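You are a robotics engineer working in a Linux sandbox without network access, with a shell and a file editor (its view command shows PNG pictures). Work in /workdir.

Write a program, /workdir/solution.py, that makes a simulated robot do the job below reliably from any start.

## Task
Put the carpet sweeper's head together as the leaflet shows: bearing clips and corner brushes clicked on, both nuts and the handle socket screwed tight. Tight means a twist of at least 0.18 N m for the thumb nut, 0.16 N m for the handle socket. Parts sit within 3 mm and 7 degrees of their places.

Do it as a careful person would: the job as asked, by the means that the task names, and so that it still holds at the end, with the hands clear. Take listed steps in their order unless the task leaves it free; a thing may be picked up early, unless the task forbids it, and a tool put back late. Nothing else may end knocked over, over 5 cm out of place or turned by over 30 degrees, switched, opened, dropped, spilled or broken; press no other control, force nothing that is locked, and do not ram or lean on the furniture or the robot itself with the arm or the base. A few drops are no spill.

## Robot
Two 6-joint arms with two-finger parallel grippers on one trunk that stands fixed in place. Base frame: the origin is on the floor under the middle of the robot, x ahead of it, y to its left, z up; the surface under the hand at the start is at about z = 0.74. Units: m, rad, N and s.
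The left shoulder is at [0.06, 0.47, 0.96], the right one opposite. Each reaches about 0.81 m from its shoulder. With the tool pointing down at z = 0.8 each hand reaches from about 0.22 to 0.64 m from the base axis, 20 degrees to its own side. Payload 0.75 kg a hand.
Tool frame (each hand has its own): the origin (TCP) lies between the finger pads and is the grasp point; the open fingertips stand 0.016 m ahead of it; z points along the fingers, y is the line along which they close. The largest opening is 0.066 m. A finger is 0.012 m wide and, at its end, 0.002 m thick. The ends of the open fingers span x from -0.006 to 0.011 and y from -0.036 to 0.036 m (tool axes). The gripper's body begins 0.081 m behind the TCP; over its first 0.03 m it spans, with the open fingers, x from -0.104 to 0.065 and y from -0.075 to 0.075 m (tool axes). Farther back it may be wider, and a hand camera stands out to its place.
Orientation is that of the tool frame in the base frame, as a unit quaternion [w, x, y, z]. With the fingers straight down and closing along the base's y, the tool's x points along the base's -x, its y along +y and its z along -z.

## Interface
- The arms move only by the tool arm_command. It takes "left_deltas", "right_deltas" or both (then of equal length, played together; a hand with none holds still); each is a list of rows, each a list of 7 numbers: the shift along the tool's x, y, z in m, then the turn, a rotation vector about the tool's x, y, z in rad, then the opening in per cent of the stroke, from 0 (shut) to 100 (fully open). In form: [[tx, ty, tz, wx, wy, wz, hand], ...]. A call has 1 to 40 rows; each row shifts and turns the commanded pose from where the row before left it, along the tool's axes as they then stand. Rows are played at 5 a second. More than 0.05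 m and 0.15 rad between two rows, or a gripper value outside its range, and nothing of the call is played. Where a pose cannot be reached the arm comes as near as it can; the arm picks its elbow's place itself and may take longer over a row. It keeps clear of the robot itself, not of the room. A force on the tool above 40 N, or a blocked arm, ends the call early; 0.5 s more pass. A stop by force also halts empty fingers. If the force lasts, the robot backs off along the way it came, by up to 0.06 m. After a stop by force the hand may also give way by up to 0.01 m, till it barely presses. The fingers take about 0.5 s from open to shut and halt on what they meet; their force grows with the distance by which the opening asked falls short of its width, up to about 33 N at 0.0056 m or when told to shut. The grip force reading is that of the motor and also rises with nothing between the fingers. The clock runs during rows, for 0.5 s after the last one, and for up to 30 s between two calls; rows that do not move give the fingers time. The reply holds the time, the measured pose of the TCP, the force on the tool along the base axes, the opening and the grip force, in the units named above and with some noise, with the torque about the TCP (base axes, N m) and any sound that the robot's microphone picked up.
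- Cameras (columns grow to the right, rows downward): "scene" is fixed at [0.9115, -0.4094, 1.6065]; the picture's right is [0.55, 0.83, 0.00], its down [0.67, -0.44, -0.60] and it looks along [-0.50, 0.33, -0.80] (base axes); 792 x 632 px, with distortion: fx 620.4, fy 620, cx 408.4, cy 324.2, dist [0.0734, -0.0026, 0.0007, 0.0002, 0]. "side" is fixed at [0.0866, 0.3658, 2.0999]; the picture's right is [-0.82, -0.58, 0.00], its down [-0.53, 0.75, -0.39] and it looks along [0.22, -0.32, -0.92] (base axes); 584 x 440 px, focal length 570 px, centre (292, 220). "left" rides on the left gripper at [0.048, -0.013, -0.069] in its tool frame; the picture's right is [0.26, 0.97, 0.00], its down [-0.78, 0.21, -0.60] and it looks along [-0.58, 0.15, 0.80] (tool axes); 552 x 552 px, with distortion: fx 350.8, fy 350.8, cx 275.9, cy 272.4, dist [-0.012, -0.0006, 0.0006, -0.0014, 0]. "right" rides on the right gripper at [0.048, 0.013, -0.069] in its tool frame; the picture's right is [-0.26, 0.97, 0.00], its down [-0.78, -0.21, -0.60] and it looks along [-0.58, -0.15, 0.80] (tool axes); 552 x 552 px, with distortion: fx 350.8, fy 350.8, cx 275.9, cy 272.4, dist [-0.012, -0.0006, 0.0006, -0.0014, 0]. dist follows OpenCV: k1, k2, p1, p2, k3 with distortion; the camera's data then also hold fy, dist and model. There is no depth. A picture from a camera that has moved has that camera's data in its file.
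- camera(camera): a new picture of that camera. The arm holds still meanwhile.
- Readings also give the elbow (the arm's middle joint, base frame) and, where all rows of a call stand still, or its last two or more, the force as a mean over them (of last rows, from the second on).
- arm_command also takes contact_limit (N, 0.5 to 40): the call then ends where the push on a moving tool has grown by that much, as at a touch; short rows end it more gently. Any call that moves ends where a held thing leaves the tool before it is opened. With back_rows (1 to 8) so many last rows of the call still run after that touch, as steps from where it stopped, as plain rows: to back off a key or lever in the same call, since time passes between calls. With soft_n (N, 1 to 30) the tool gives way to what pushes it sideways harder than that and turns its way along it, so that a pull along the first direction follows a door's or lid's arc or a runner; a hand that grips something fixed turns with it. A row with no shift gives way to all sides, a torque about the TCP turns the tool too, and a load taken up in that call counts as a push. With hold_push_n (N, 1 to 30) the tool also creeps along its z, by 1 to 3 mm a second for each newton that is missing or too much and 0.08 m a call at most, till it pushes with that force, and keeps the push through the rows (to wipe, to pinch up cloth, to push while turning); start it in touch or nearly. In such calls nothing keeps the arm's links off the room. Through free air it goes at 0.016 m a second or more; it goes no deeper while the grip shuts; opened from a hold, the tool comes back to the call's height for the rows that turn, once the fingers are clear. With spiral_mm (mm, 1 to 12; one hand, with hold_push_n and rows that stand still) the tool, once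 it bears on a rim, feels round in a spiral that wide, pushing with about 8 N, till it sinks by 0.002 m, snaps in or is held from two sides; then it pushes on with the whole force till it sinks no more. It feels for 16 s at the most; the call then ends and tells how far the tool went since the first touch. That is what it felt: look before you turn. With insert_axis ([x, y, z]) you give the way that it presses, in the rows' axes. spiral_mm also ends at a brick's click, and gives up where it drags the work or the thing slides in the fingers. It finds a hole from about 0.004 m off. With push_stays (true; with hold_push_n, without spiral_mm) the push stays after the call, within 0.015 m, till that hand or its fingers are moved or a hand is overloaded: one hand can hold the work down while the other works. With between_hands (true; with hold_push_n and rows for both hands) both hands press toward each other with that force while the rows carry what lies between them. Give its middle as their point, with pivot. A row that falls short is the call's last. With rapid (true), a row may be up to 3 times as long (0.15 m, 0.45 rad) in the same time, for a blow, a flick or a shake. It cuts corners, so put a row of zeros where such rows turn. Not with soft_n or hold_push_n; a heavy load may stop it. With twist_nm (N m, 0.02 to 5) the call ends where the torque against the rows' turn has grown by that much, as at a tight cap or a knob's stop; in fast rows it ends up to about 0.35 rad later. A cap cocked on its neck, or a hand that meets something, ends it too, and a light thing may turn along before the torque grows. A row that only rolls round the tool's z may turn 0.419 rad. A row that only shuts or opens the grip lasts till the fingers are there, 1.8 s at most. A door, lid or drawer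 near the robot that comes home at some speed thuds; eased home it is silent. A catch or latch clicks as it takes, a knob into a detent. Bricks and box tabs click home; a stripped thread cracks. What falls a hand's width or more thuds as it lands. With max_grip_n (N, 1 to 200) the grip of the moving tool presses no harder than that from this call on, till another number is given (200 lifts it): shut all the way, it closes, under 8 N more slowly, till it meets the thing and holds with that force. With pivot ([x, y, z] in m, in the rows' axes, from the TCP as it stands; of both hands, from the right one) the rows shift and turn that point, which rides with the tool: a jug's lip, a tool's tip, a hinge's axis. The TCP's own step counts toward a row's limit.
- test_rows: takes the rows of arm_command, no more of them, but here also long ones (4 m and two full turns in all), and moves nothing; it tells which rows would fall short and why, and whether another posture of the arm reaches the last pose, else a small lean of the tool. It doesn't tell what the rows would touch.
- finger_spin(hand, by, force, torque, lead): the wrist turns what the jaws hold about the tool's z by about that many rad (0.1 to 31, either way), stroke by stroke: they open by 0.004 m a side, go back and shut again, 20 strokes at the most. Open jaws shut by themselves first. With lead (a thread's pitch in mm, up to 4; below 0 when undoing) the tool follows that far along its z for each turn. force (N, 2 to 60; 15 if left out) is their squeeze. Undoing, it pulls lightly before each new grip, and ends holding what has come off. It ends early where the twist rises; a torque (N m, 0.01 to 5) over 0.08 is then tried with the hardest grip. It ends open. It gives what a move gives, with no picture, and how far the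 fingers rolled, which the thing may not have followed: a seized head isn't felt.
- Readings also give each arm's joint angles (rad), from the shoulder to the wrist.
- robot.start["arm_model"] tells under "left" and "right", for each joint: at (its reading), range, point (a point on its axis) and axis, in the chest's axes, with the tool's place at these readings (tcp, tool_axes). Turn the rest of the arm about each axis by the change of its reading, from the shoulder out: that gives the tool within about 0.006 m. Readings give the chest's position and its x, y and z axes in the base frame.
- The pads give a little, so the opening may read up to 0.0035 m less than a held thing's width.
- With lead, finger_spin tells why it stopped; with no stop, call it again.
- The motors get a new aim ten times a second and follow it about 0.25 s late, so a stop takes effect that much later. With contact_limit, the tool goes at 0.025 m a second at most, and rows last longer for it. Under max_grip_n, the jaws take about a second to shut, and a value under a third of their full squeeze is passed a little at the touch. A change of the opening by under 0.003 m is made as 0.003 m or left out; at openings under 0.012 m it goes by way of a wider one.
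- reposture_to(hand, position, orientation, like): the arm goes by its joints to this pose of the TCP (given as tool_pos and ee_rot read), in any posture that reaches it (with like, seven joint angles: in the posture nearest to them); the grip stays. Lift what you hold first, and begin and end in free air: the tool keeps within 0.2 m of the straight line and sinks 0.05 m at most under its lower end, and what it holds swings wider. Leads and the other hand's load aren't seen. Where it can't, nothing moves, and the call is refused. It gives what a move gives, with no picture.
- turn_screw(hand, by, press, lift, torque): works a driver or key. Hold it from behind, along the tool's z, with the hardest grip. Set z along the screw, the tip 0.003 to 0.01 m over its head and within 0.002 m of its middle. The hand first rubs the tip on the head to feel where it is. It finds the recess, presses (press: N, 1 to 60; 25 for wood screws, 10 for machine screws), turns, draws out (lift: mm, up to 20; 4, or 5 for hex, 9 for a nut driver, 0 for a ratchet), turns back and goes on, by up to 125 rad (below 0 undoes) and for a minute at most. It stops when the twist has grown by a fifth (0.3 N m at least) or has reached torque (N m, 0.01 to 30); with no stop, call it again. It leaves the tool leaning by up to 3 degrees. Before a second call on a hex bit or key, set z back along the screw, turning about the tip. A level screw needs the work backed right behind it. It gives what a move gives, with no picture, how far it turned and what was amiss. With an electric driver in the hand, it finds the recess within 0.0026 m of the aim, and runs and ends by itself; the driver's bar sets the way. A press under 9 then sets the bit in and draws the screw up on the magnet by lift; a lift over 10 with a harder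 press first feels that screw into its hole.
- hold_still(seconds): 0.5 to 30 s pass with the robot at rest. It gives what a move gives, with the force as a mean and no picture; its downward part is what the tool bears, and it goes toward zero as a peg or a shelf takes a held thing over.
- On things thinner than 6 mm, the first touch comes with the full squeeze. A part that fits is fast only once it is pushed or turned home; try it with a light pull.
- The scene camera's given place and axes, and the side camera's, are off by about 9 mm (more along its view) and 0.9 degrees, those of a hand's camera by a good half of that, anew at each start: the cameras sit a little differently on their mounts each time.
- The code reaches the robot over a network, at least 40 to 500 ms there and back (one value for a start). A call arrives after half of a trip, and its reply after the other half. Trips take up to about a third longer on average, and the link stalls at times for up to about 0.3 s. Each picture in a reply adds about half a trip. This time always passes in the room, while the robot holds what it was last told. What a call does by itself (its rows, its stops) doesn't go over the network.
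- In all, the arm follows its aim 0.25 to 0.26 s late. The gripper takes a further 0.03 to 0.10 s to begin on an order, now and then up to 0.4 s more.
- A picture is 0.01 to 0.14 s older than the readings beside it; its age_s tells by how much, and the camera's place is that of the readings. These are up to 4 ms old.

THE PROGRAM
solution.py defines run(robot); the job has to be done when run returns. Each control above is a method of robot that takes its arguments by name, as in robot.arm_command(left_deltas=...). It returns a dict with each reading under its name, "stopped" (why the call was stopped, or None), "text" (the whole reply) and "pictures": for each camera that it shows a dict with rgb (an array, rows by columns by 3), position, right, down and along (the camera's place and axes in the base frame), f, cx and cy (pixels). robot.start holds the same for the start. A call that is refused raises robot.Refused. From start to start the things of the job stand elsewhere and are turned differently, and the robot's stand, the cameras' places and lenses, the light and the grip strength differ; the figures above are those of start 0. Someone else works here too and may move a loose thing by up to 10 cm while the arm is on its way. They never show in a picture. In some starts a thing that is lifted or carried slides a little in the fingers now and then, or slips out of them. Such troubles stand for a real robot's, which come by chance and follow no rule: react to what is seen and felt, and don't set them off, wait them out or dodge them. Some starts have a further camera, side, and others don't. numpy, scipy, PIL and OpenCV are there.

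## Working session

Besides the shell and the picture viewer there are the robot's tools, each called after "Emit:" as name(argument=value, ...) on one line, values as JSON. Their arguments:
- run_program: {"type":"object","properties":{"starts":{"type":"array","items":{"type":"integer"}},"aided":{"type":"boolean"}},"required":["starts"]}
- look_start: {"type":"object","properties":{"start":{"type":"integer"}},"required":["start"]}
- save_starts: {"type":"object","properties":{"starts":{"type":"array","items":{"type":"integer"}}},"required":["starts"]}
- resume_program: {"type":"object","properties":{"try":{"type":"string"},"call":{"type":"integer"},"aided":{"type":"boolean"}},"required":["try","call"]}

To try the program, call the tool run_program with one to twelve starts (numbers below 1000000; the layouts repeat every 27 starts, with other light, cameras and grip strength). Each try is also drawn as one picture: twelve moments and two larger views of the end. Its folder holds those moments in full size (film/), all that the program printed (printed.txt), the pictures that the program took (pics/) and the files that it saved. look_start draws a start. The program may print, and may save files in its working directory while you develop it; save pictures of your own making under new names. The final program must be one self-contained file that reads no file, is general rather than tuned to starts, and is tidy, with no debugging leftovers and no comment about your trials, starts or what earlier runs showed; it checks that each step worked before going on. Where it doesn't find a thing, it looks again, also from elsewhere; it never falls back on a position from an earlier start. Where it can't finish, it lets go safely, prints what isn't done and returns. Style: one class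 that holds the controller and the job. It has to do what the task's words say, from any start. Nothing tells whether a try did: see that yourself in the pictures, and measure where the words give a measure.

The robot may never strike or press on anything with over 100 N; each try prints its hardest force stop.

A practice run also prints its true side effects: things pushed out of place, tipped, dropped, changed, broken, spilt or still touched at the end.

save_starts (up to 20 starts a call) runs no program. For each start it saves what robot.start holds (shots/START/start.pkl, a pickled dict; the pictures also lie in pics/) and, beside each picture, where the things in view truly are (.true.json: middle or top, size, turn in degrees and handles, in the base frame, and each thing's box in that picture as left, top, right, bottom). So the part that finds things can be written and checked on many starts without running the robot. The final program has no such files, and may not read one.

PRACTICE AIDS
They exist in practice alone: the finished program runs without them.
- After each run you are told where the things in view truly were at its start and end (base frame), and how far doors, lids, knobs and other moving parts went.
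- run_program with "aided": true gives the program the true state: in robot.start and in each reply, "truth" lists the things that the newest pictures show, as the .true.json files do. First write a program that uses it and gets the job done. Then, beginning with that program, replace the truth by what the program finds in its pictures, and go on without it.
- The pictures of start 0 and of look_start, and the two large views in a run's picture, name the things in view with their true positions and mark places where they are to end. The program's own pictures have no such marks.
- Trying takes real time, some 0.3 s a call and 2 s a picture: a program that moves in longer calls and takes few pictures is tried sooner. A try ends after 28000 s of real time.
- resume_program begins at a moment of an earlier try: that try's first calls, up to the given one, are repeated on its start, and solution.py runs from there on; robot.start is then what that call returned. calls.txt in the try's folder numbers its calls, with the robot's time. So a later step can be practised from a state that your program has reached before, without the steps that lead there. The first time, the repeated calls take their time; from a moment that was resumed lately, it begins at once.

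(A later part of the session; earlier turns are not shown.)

View /workdir/v/a.png

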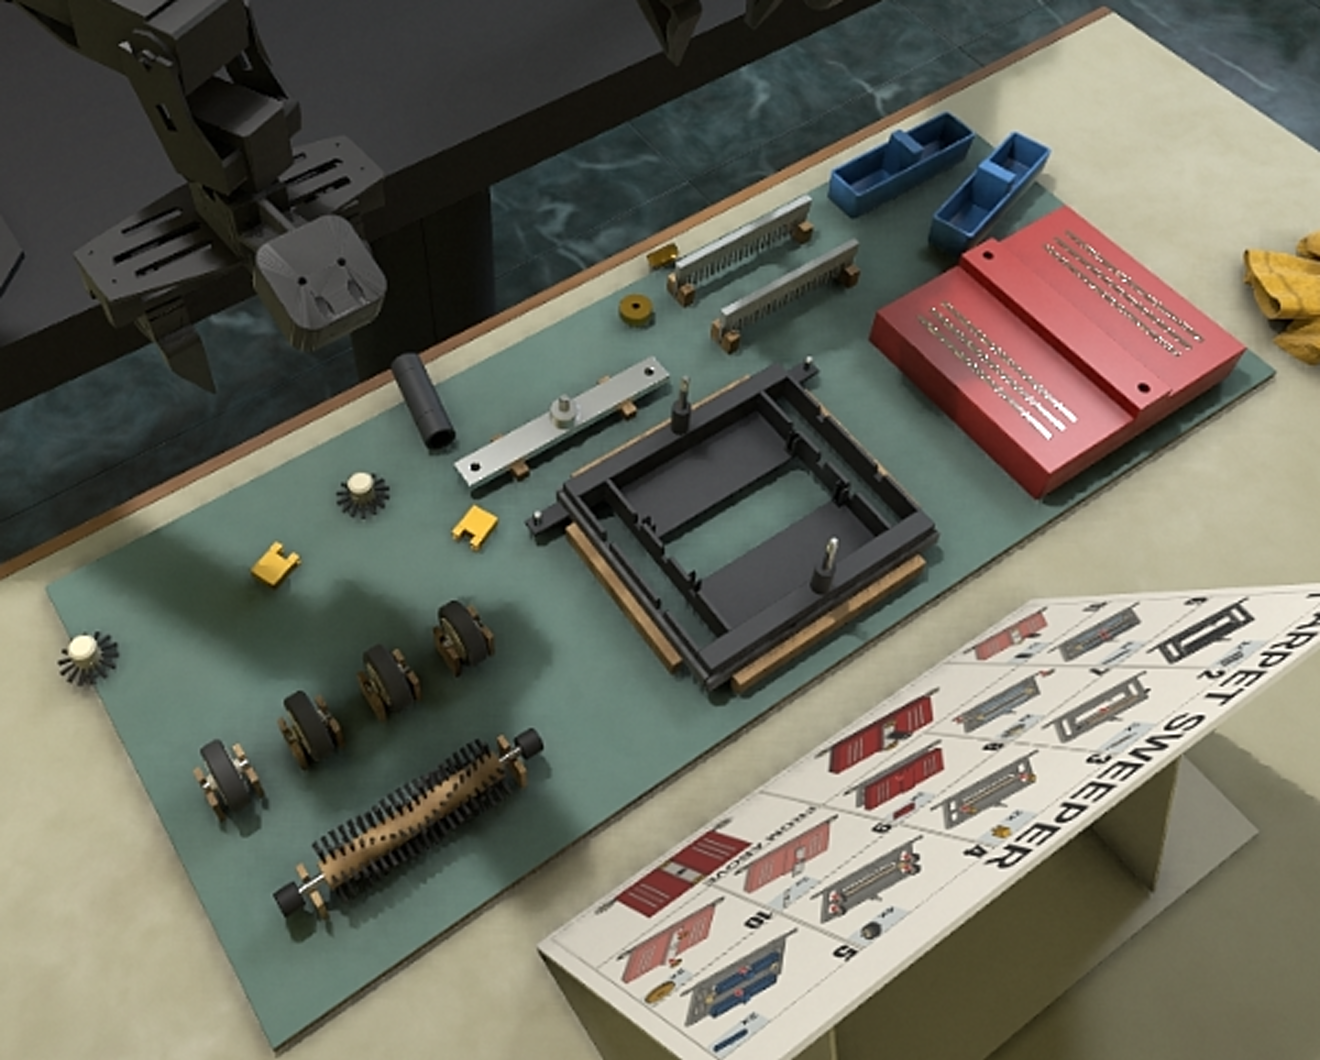

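```bash
cd /workdir; python3 - <<'E'
import cv2, numpy as np
for g in range(0,27,6):
    ims=[]
    for s in range(g,g+6):
        im=cv2.imread(f'shots/{s%29}/pics/000_scene.png')
        im=cv2.resize(im,(792,632))
        cv2.putText(im,str(s),(10,30),0,1,(0,255,255),2)
        ims.append(im)
    cv2.imwrite(f'v/m{g}.png',np.vstack([np.hstack(ims[:3]),np.hstack(ims[3:])]))
import pickle
for s in range(29):
    d=pickle.load(open(f'shots/{s}/start.pkl','rb'))
    print(s,[(c,p['rgb'].shape[:2],np.round(p['position'],2).tolist(),p['f']) for c,p in d['pictures'].items() if c in('scene','side')],d['pictures']['left']['f'],d['pictures']['left']['rgb'].shape, d['left_tool_pos'],d['right_tool_pos'],d['chest position'])
E
```

```text
0 [('scene', (632, 792), [0.91, -0.41, 1.61], 620.4), ('side', (440, 584), [0.09, 0.37, 2.1], 570.5)] 350.8 (552, 552, 3) [0.343, 0.0855, 1.0097] [0.4386, -0.3022, 1.0312] [-0.0001, -0.0, 0.9599]
1 [('scene', (632, 792), [0.67, 0.81, 1.5], 704.3), ('side', (440, 584), [-0.05, 1.04, 1.7], 604.4)] 350.8 (552, 552, 3) [0.3169, 0.1588, 1.0723] [0.3727, -0.1894, 0.9982] [-0.0001, 0.0001, 0.9601]
2 [('scene', (632, 792), [-0.34, 0.49, 1.83], 853.4), ('side', (440, 584), [0.66, 0.63, 1.6], 453.5)] 350.8 (552, 552, 3) [0.3912, 0.148, 0.9743] [0.3791, -0.2583, 1.0808] [0.0001, -0.0002, 0.9599]
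3 [('scene', (632, 792), [0.28, 0.72, 1.48], 594.9), ('side', (440, 584), [0.91, 0.33, 1.59], 438.0)] 350.8 (552, 552, 3) [0.3412, 0.0958, 1.0252] [0.3086, -0.1737, 1.0772] [-0.0003, 0.0002, 0.9599]
4 [('scene', (632, 792), [0.27, 0.8, 1.42], 640.9), ('side', (440, 584), [0.08, 1.41, 1.82], 604.4)] 350.8 (552, 552, 3) [0.2691, 0.1083, 1.0687] [0.3134, -0.1648, 1.0394] [0.0001, 0.0001, 0.9599]
5 [('scene', (632, 792), [0.81, -0.51, 1.62], 594.2), ('side', (440, 584), [0.11, -0.55, 1.62], 542.2)] 350.8 (552, 552, 3) [0.3487, 0.06, 0.9734] [0.3511, -0.2278, 1.0644] [-0.0, -0.0002, 0.9601]
6 [('scene', (632, 792), [0.33, 0.64, 1.51], 615.0), ('side', (440, 584), [0.97, -0.52, 1.51], 470.8)] 350.8 (552, 552, 3) [0.2878, 0.0342, 1.047] [0.3497, -0.2299, 1.0567] [-0.0001, -0.0, 0.96]
7 [('scene', (632, 792), [0.97, 0.9, 1.83], 853.4), ('side', (440, 584), [-0.13, 0.8, 1.83], 604.4)] 350.8 (552, 552, 3) [0.3918, 0.146, 0.9736] [0.2637, -0.1219, 1.0841] [-0.0001, -0.0, 0.96]
8 [('scene', (632, 792), [0.76, 0.58, 1.46], 659.3), ('side', (440, 584), [-0.68, 1.2, 2.26], 604.4)] 350.8 (552, 552, 3) [0.3458, 0.0758, 0.9735] [0.3556, -0.2695, 1.1014] [0.0002, 0.0001, 0.96]
9 [('scene', (632, 792), [0.45, 0.86, 1.41], 696.6), ('side', (440, 584), [-0.47, 1.07, 1.99], 604.4)] 350.8 (552, 552, 3) [0.2845, 0.0572, 1.0645] [0.3506, -0.2286, 1.0723] [0.0, 0.0, 0.9601]
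10 [('scene', (632, 792), [0.85, 0.69, 1.4], 783.2), ('side', (440, 584), [0.27, -0.17, 1.82], 507.2)] 350.8 (552, 552, 3) [0.317, 0.1575, 1.031] [0.3397, -0.1001, 1.0412] [0.0, 0.0001, 0.9601]
11 [('scene', (632, 792), [-0.4, 0.66, 2.17], 853.4), ('side', (440, 584), [1.01, -0.08, 1.61], 514.3)] 350.8 (552, 552, 3) [0.3491, 0.0611, 1.0183] [0.471, -0.3678, 1.0215] [-0.0001, 0.0001, 0.96]
12 [('scene', (632, 792), [0.92, 0.38, 1.7], 667.6), ('side', (440, 584), [0.23, -0.36, 1.84], 515.8)] 350.8 (552, 552, 3) [0.3411, 0.0941, 0.9735] [0.2643, -0.1185, 1.0747] [0.0001, 0.0, 0.9602]
13 [('scene', (632, 792), [0.89, -0.44, 1.63], 593.3), ('side', (440, 584), [-0.1, 0.53, 1.9], 604.4)] 350.8 (552, 552, 3) [0.3487, 0.0626, 0.9736] [0.3606, -0.2118, 1.0112] [-0.0001, 0.0001, 0.96]
14 [('scene', (632, 792), [0.68, 0.65, 1.59], 606.7), ('side', (440, 584), [-0.54, 0.94, 1.98], 604.4)] 350.8 (552, 552, 3) [0.3436, 0.0876, 1.0066] [0.4223, -0.3041, 1.0593] [-0.0, -0.0, 0.9601]
15 [('scene', (632, 792), [0.89, 0.65, 1.4], 760.5), ('side', (440, 584), [0.14, -0.28, 2.13], 604.4)] 350.8 (552, 552, 3) [0.2657, 0.117, 1.0763] [0.3242, -0.1424, 1.0443] [-0.0, 0.0001, 0.9601]
16 [('scene', (632, 792), [0.12, 0.94, 1.67], 853.4), ('side', (440, 584), [0.99, 0.44, 1.47], 495.4)] 350.8 (552, 552, 3) [0.2794, 0.077, 1.0543] [0.2613, -0.1268, 1.0922] [0.0, 0.0001, 0.96]
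17 [('scene', (632, 792), [0.24, 0.78, 1.37], 644.0), ('side', (440, 584), [1.06, -0.07, 1.65], 573.2)] 350.8 (552, 552, 3) [0.3364, 0.1105, 1.0283] [0.359, -0.2148, 1.0648] [-0.0001, -0.0001, 0.96]
18 [('scene', (632, 792), [0.2, -0.52, 1.68], 742.2), ('side', (440, 584), [0.63, 0.49, 1.68], 441.7)] 350.8 (552, 552, 3) [0.3356, 0.1146, 1.0335] [0.4314, -0.3066, 1.0305] [0.0001, 0.0002, 0.9601]
19 [('scene', (632, 792), [0.24, 1.03, 1.7], 853.4), ('side', (440, 584), [0.86, 0.61, 1.54], 440.4)] 350.8 (552, 552, 3) [0.3445, 0.0815, 1.0321] [0.3865, -0.2761, 1.0541] [-0.0, -0.0002, 0.9601]
20 [('scene', (632, 792), [0.96, 0.26, 1.7], 679.0), ('side', (440, 584), [-0.52, 0.88, 2.09], 604.4)] 350.8 (552, 552, 3) [0.2861, 0.0487, 1.0566] [0.3504, -0.2288, 1.0583] [0.0, -0.0001, 0.9598]
21 [('scene', (632, 792), [0.36, 0.76, 1.46], 625.7), ('side', (440, 584), [0.24, 1.42, 1.81], 604.4)] 350.8 (552, 552, 3) [0.3313, 0.1248, 1.0494] [0.3724, -0.1889, 1.0287] [-0.0, -0.0, 0.9602]
22 [('scene', (632, 792), [0.86, 0.58, 1.57], 650.9), ('side', (440, 584), [0.09, 0.67, 1.57], 449.4)] 350.8 (552, 552, 3) [0.27, 0.1074, 1.0769] [0.3287, -0.1316, 1.0472] [0.0002, -0.0002, 0.96]
23 [('scene', (632, 792), [0.89, 0.36, 1.62], 664.4), ('side', (440, 584), [-0.29, 0.74, 1.63], 604.4)] 350.8 (552, 552, 3) [0.3455, 0.0801, 1.0404] [0.3678, -0.199, 1.007] [-0.0, 0.0001, 0.9601]
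24 [('scene', (632, 792), [0.3, 0.58, 1.6], 587.3), ('side', (440, 584), [0.86, -0.52, 1.6], 418.0)] 350.8 (552, 552, 3) [0.2763, 0.0899, 1.0886] [0.331, -0.1258, 1.0427] [-0.0, 0.0001, 0.96]
25 [('scene', (632, 792), [0.28, 0.72, 1.41], 622.1), ('side', (440, 584), [0.84, 0.2, 1.68], 440.7)] 350.8 (552, 552, 3) [0.3516, 0.0419, 1.0075] [0.4218, -0.4022, 1.017] [0.0, 0.0001, 0.96]
26 [('scene', (632, 792), [-0.56, 0.91, 1.93], 853.4), ('side', (440, 584), [0.94, 0.23, 1.67], 469.9)] 350.8 (552, 552, 3) [0.3441, 0.0845, 1.0004] [0.3067, -0.1774, 1.0723] [0.0, -0.0, 0.96]
27 [('scene', (632, 792), [0.16, 0.7, 1.44], 632.2), ('side', (440, 584), [0.99, 0.17, 1.63], 513.5)] 350.8 (552, 552, 3) [0.2717, 0.101, 1.0702] [0.346, -0.2348, 1.0879] [-0.0, 0.0001, 0.96]
28 [('scene', (632, 792), [0.92, -0.24, 1.68], 649.6), ('side', (440, 584), [0.09, -0.45, 1.68], 533.1)] 350.8 (552, 552, 3) [0.4165, 0.2135, 0.9959] [0.3309, -0.127, 1.022] [0.0001, -0.0, 0.9601]
```

View /workdir/v/m0.png

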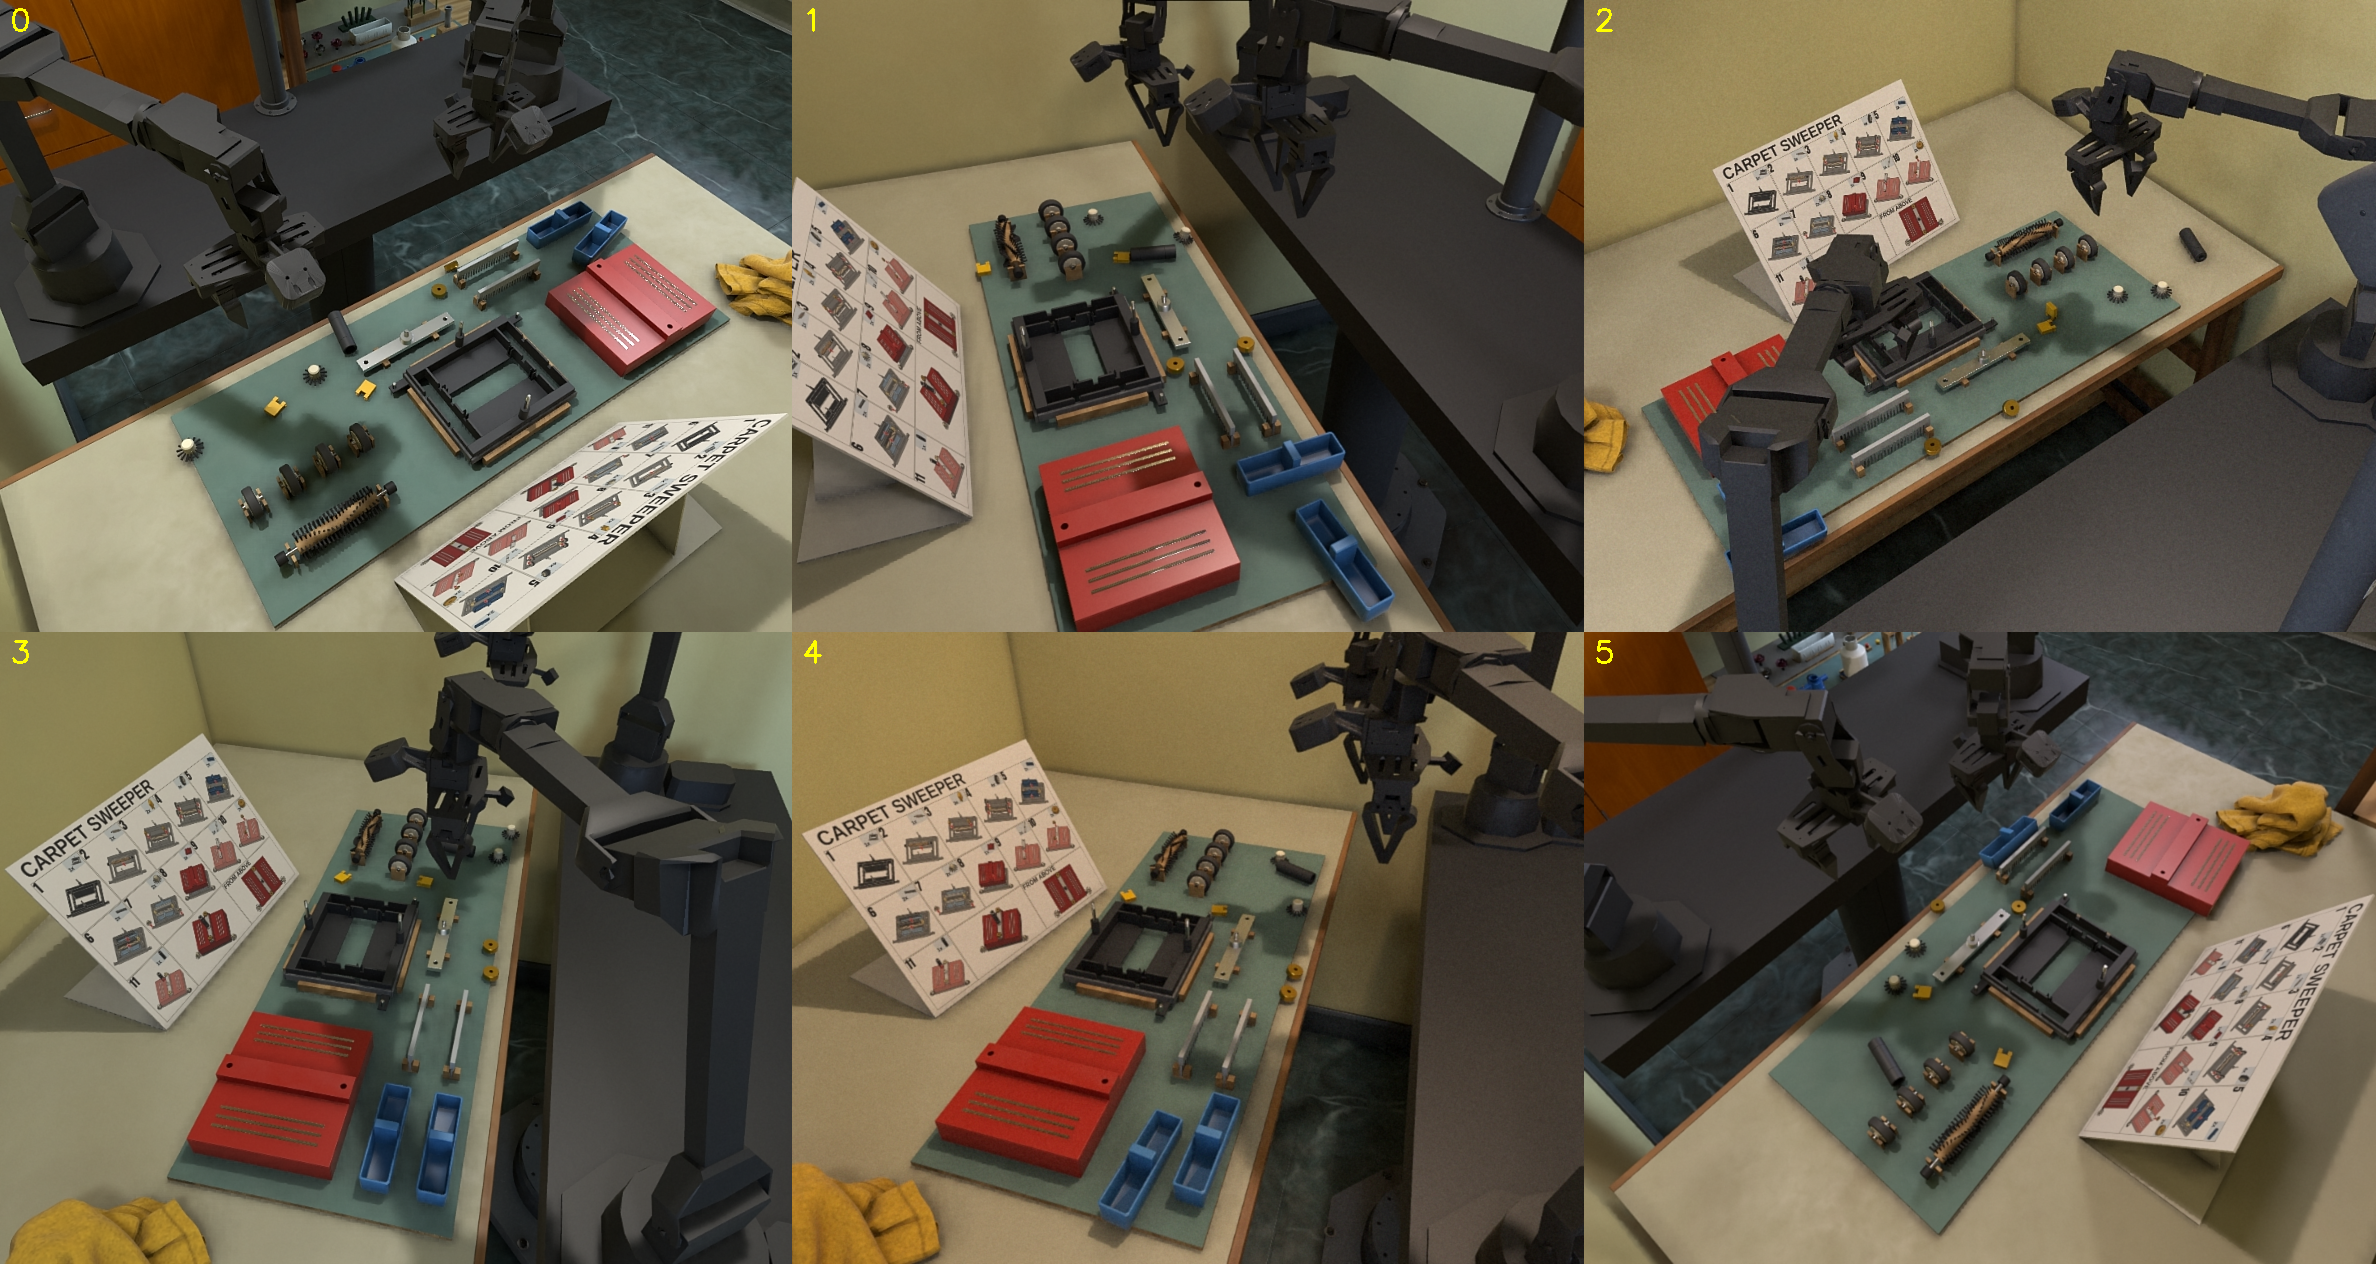

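```bash
cd /workdir; python3 - <<'E'
import json,glob
for s in range(27):
    seen={}
    for c in ['scene','side','left','right']:
        try: d=json.load(open(f'/workdir/shots/{s}/pics/000_{c}.true.json'))
        except: continue
        for t in d['things']:
            seen[(t['name'],tuple(t['centre']))]=t
    o=''
    for k in sorted(seen):
        t=seen[k]
        if t['name'] in('sweeper wheel','brush comb','brush roller'): continue
        o+=f" | {t['name'].split()[1]} {t['centre'][0]:.3f},{t['centre'][1]:.3f},{t['centre'][2]:.3f} y{t['yaw']:.0f} t{t['tilt']}"
    print(s,o)
E
```

```text
0  | clip 0.400,-0.324,0.752 y-68 t90 | clip 0.453,-0.189,0.752 y113 t90 | brush 0.381,-0.243,0.759 y-104 t0 | brush 0.392,-0.460,0.759 y90 t0 | pan 0.352,0.315,0.771 y-90 t0 | pan 0.422,0.353,0.771 y-74 t0 | yoke 0.415,-0.085,0.775 y0 t0 | hood 0.570,0.275,0.772 y-90 t0 | nut 0.314,0.085,0.752 y154 t50
1  | clip 0.438,-0.209,0.752 y159 t90 | clip 0.672,-0.258,0.752 y76 t90 | brush 0.310,-0.235,0.756 y-77 t18 | brush 0.455,-0.349,0.759 y84 t0 | pan 0.360,0.315,0.771 y-180 t0 | pan 0.363,0.452,0.771 y97 t0 | yoke 0.415,-0.035,0.775 y0 t0 | hood 0.570,0.325,0.772 y-90 t0 | nut 0.438,0.088,0.755 y11 t0
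2  | clip 0.471,-0.228,0.752 y77 t90 | clip 0.490,-0.255,0.762 y-90 t0 | brush 0.417,-0.460,0.759 y13 t0 | brush 0.457,-0.387,0.759 y38 t0 | pan 0.356,0.354,0.768 y-95 t14 | pan 0.472,0.315,0.771 y-90 t0 | yoke 0.465,-0.085,0.775 y0 t0 | hood 0.620,0.275,0.772 y-90 t0 | nut 0.363,-0.063,0.751 y83 t41
3  | clip 0.426,-0.182,0.752 y175 t90 | clip 0.587,-0.160,0.752 y63 t90 | brush 0.277,-0.386,0.759 y114 t0 | brush 0.295,-0.294,0.759 y25 t0 | pan 0.302,0.365,0.771 y-90 t0 | pan 0.372,0.365,0.771 y-90 t0 | yoke 0.365,-0.035,0.775 y0 t0 | hood 0.520,0.325,0.772 y-90 t0 | nut 0.272,0.041,0.755 y-177 t0
4  | clip 0.524,-0.143,0.752 y12 t90 | clip 0.701,-0.137,0.752 y133 t90 | brush 0.389,-0.191,0.759 y-169 t0 | brush 0.456,-0.358,0.759 y-178 t0 | pan 0.396,0.356,0.771 y87 t0 | pan 0.460,0.403,0.771 y83 t0 | yoke 0.465,-0.035,0.775 y0 t0 | hood 0.620,0.325,0.772 y-90 t0 | nut 0.361,-0.014,0.749 y-30 t14
5  | clip 0.409,-0.209,0.752 y33 t90 | clip 0.590,-0.216,0.752 y-69 t90 | brush 0.336,-0.150,0.759 y-157 t0 | brush 0.362,-0.227,0.759 y-111 t0 | pan 0.309,0.149,0.769 y-92 t20 | pan 0.352,0.315,0.771 y-90 t0 | yoke 0.415,-0.085,0.775 y0 t0 | hood 0.587,0.321,0.772 y-174 t0 | nut 0.424,0.035,0.755 y-90 t0
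6  | clip 0.403,-0.258,0.752 y137 t90 | clip 0.531,-0.245,0.752 y-123 t90 | brush 0.311,-0.418,0.756 y-120 t19 | brush 0.348,-0.297,0.759 y4 t0 | pan 0.352,0.265,0.771 y-90 t0 | pan 0.422,0.265,0.771 y-90 t0 | yoke 0.415,-0.135,0.775 y0 t0 | hood 0.570,0.225,0.772 y-90 t0 | nut 0.311,-0.005,0.749 y-16 t14
7  | clip 0.521,-0.265,0.752 y-59 t90 | clip 0.527,-0.228,0.752 y-87 t90 | brush 0.405,-0.274,0.759 y12 t0 | brush 0.414,-0.386,0.759 y-91 t0 | pan 0.402,0.365,0.771 y-90 t0 | pan 0.472,0.365,0.771 y-90 t0 | yoke 0.465,-0.035,0.775 y0 t0 | hood 0.686,0.376,0.771 y90 t3 | nut 0.489,0.085,0.755 y-81 t0
8  | clip 0.463,-0.272,0.752 y163 t90 | clip 0.571,-0.245,0.752 y138 t90 | brush 0.348,-0.296,0.759 y-58 t0 | brush 0.442,-0.482,0.759 y142 t0 | pan 0.362,0.279,0.771 y92 t0 | pan 0.422,0.265,0.771 y-90 t0 | yoke 0.415,-0.135,0.775 y0 t0 | hood 0.570,0.225,0.772 y-90 t0 | nut 0.303,0.245,0.747 y-55 t0
9  | clip 0.362,-0.170,0.752 y162 t90 | clip 0.562,-0.156,0.752 y-23 t90 | brush 0.278,-0.167,0.759 y-96 t0 | brush 0.299,-0.317,0.759 y26 t0 | pan 0.302,0.365,0.771 y-90 t0 | pan 0.358,0.397,0.771 y87 t0 | yoke 0.365,-0.035,0.775 y0 t0 | hood 0.520,0.325,0.772 y-90 t0 | nut 0.309,0.080,0.755 y-75 t0
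10  | clip 0.448,-0.166,0.752 y-172 t90 | clip 0.461,-0.220,0.752 y-141 t90 | brush 0.350,-0.182,0.759 y48 t0 | brush 0.374,-0.275,0.759 y127 t0 | pan 0.352,0.365,0.771 y-90 t0 | pan 0.422,0.365,0.771 y-90 t0 | yoke 0.416,0.009,0.775 y-3 t0 | hood 0.576,0.269,0.772 y3 t0 | nut 0.326,0.055,0.755 y-31 t0
11  | clip 0.423,-0.315,0.752 y121 t90 | clip 0.596,-0.271,0.752 y71 t90 | brush 0.312,-0.397,0.757 y-50 t20 | brush 0.416,-0.513,0.759 y174 t0 | pan 0.352,0.265,0.771 y-90 t0 | pan 0.422,0.265,0.771 y-90 t0 | yoke 0.415,-0.135,0.775 y0 t0 | hood 0.570,0.225,0.772 y-90 t0 | nut 0.346,-0.119,0.755 y-59 t0
12  | clip 0.409,-0.208,0.752 y-137 t90 | clip 0.472,-0.315,0.752 y1 t90 | brush 0.327,-0.222,0.759 y-39 t0 | brush 0.343,-0.426,0.759 y-116 t0 | pan 0.327,0.346,0.771 y97 t0 | pan 0.422,0.315,0.771 y-90 t0 | yoke 0.415,-0.085,0.775 y0 t0 | hood 0.573,0.317,0.772 y9 t0 | nut 0.344,-0.022,0.755 y158 t0
13  | clip 0.491,-0.216,0.752 y-74 t90 | clip 0.634,-0.219,0.752 y-55 t90 | brush 0.415,-0.275,0.759 y-90 t0 | brush 0.505,-0.425,0.759 y65 t0 | pan 0.381,0.290,0.771 y106 t0 | pan 0.470,0.289,0.771 y79 t0 | yoke 0.465,-0.085,0.775 y0 t0 | hood 0.620,0.275,0.772 y-90 t0 | nut 0.363,0.055,0.751 y-56 t46
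14  | clip 0.404,-0.314,0.752 y70 t90 | clip 0.652,-0.182,0.752 y-3 t90 | brush 0.329,-0.440,0.759 y-136 t0 | brush 0.429,-0.417,0.759 y146 t0 | pan 0.346,0.412,0.771 y98 t0 | pan 0.464,0.243,0.771 y-90 t0 | yoke 0.415,-0.085,0.775 y0 t0 | hood 0.608,0.319,0.772 y-95 t0 | nut 0.303,0.065,0.747 y-58 t0
15  | clip 0.520,-0.143,0.752 y-120 t90 | clip 0.577,-0.156,0.752 y-50 t90 | brush 0.360,-0.190,0.759 y39 t0 | brush 0.391,-0.368,0.759 y86 t0 | pan 0.300,0.354,0.763 y91 t0 | pan 0.422,0.365,0.771 y-90 t0 | yoke 0.415,-0.035,0.775 y0 t0 | hood 0.570,0.325,0.772 y-90 t0 | nut 0.301,0.065,0.747 y-33 t0
16  | clip 0.395,-0.219,0.752 y-11 t90 | clip 0.415,-0.303,0.752 y-2 t90 | brush 0.344,-0.108,0.759 y94 t0 | brush 0.449,-0.428,0.759 y-135 t0 | pan 0.337,0.321,0.771 y56 t0 | pan 0.422,0.315,0.771 y-90 t0 | yoke 0.415,-0.085,0.775 y0 t0 | hood 0.582,0.248,0.772 y-81 t0 | nut 0.301,0.207,0.747 y-174 t0
17  | clip 0.462,-0.258,0.752 y138 t90 | clip 0.524,-0.206,0.752 y126 t90 | brush 0.492,-0.422,0.759 y-82 t0 | brush 0.497,-0.344,0.759 y-6 t0 | pan 0.382,0.358,0.771 y80 t0 | pan 0.472,0.315,0.771 y-90 t0 | yoke 0.465,-0.085,0.775 y0 t0 | hood 0.620,0.275,0.772 y-90 t0 | nut 0.361,0.171,0.749 y-101 t14
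18  | clip 0.422,-0.243,0.752 y-43 t90 | clip 0.480,-0.282,0.752 y153 t90 | brush 0.329,-0.349,0.759 y-130 t0 | brush 0.414,-0.408,0.759 y-121 t0 | pan 0.324,0.338,0.771 y68 t0 | pan 0.417,0.334,0.771 y92 t0 | yoke 0.415,-0.085,0.775 y0 t0 | hood 0.569,0.289,0.772 y3 t0 | nut 0.370,0.031,0.755 y-96 t0
19  | clip 0.453,-0.211,0.752 y163 t90 | clip 0.588,-0.203,0.752 y-81 t90 | brush 0.374,-0.393,0.759 y-101 t0 | brush 0.456,-0.371,0.759 y-156 t0 | pan 0.402,0.315,0.771 y-90 t0 | pan 0.482,0.346,0.771 y-112 t0 | yoke 0.465,-0.085,0.775 y0 t0 | hood 0.697,0.320,0.772 y-82 t4 | nut 0.542,0.142,0.755 y-102 t0
20  | clip 0.388,-0.330,0.752 y-4 t90 | clip 0.464,-0.247,0.752 y90 t90 | brush 0.314,-0.343,0.757 y-29 t24 | brush 0.373,-0.413,0.759 y87 t0 | pan 0.303,0.392,0.768 y83 t19 | pan 0.422,0.315,0.771 y-90 t0 | yoke 0.415,-0.085,0.775 y0 t0 | hood 0.585,0.316,0.772 y94 t0 | nut 0.363,0.031,0.755 y99 t0
21  | clip 0.484,-0.230,0.752 y-34 t90 | clip 0.724,-0.259,0.752 y-106 t90 | brush 0.390,-0.292,0.759 y-70 t0 | brush 0.503,-0.307,0.759 y-155 t0 | pan 0.402,0.365,0.771 y-90 t0 | pan 0.472,0.365,0.771 y-90 t0 | yoke 0.465,-0.035,0.775 y0 t0 | hood 0.620,0.325,0.772 y-90 t0 | nut 0.361,0.003,0.749 y79 t14
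22  | clip 0.471,-0.254,0.752 y-58 t90 | clip 0.471,-0.219,0.752 y-47 t90 | brush 0.354,-0.281,0.759 y113 t0 | brush 0.371,-0.364,0.759 y133 t0 | pan 0.334,0.354,0.771 y58 t0 | pan 0.432,0.421,0.771 y83 t0 | yoke 0.415,-0.035,0.775 y0 t0 | hood 0.570,0.325,0.772 y-90 t0 | nut 0.311,0.180,0.749 y140 t14
23  | clip 0.395,-0.290,0.752 y-180 t90 | clip 0.552,-0.195,0.752 y160 t90 | brush 0.335,-0.219,0.759 y-90 t0 | brush 0.392,-0.476,0.756 y-145 t17 | pan 0.329,0.322,0.771 y85 t0 | pan 0.422,0.315,0.771 y-90 t0 | yoke 0.415,-0.085,0.775 y0 t0 | hood 0.554,0.257,0.772 y93 t0 | nut 0.337,0.026,0.755 y-64 t0
24  | clip 0.453,-0.275,0.752 y73 t90 | clip 0.511,-0.218,0.752 y-145 t90 | brush 0.405,-0.222,0.759 y123 t0 | brush 0.418,-0.381,0.759 y-37 t0 | pan 0.402,0.315,0.771 y-90 t0 | pan 0.472,0.315,0.771 y-90 t0 | yoke 0.464,-0.066,0.775 y-1 t0 | hood 0.620,0.275,0.772 y-90 t0 | nut 0.403,0.029,0.755 y-176 t0
25  | clip 0.361,-0.237,0.752 y-174 t90 | clip 0.530,-0.200,0.752 y114 t90 | brush 0.364,-0.471,0.757 y100 t22 | brush 0.425,-0.474,0.756 y-110 t20 | pan 0.302,0.315,0.771 y-90 t0 | pan 0.372,0.315,0.771 y-90 t0 | yoke 0.365,-0.085,0.775 y0 t0 | hood 0.520,0.275,0.772 y-90 t0 | nut 0.305,-0.015,0.755 y-90 t0
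26  | clip 0.423,-0.308,0.752 y-42 t90 | clip 0.478,-0.268,0.752 y-25 t90 | brush 0.357,-0.191,0.759 y-1 t0 | brush 0.465,-0.402,0.759 y5 t0 | pan 0.352,0.315,0.771 y-90 t0 | pan 0.422,0.315,0.771 y-90 t0 | yoke 0.415,-0.085,0.775 y0 t0 | hood 0.585,0.307,0.772 y95 t0 | nut 0.301,0.036,0.747 y-31 t0
```

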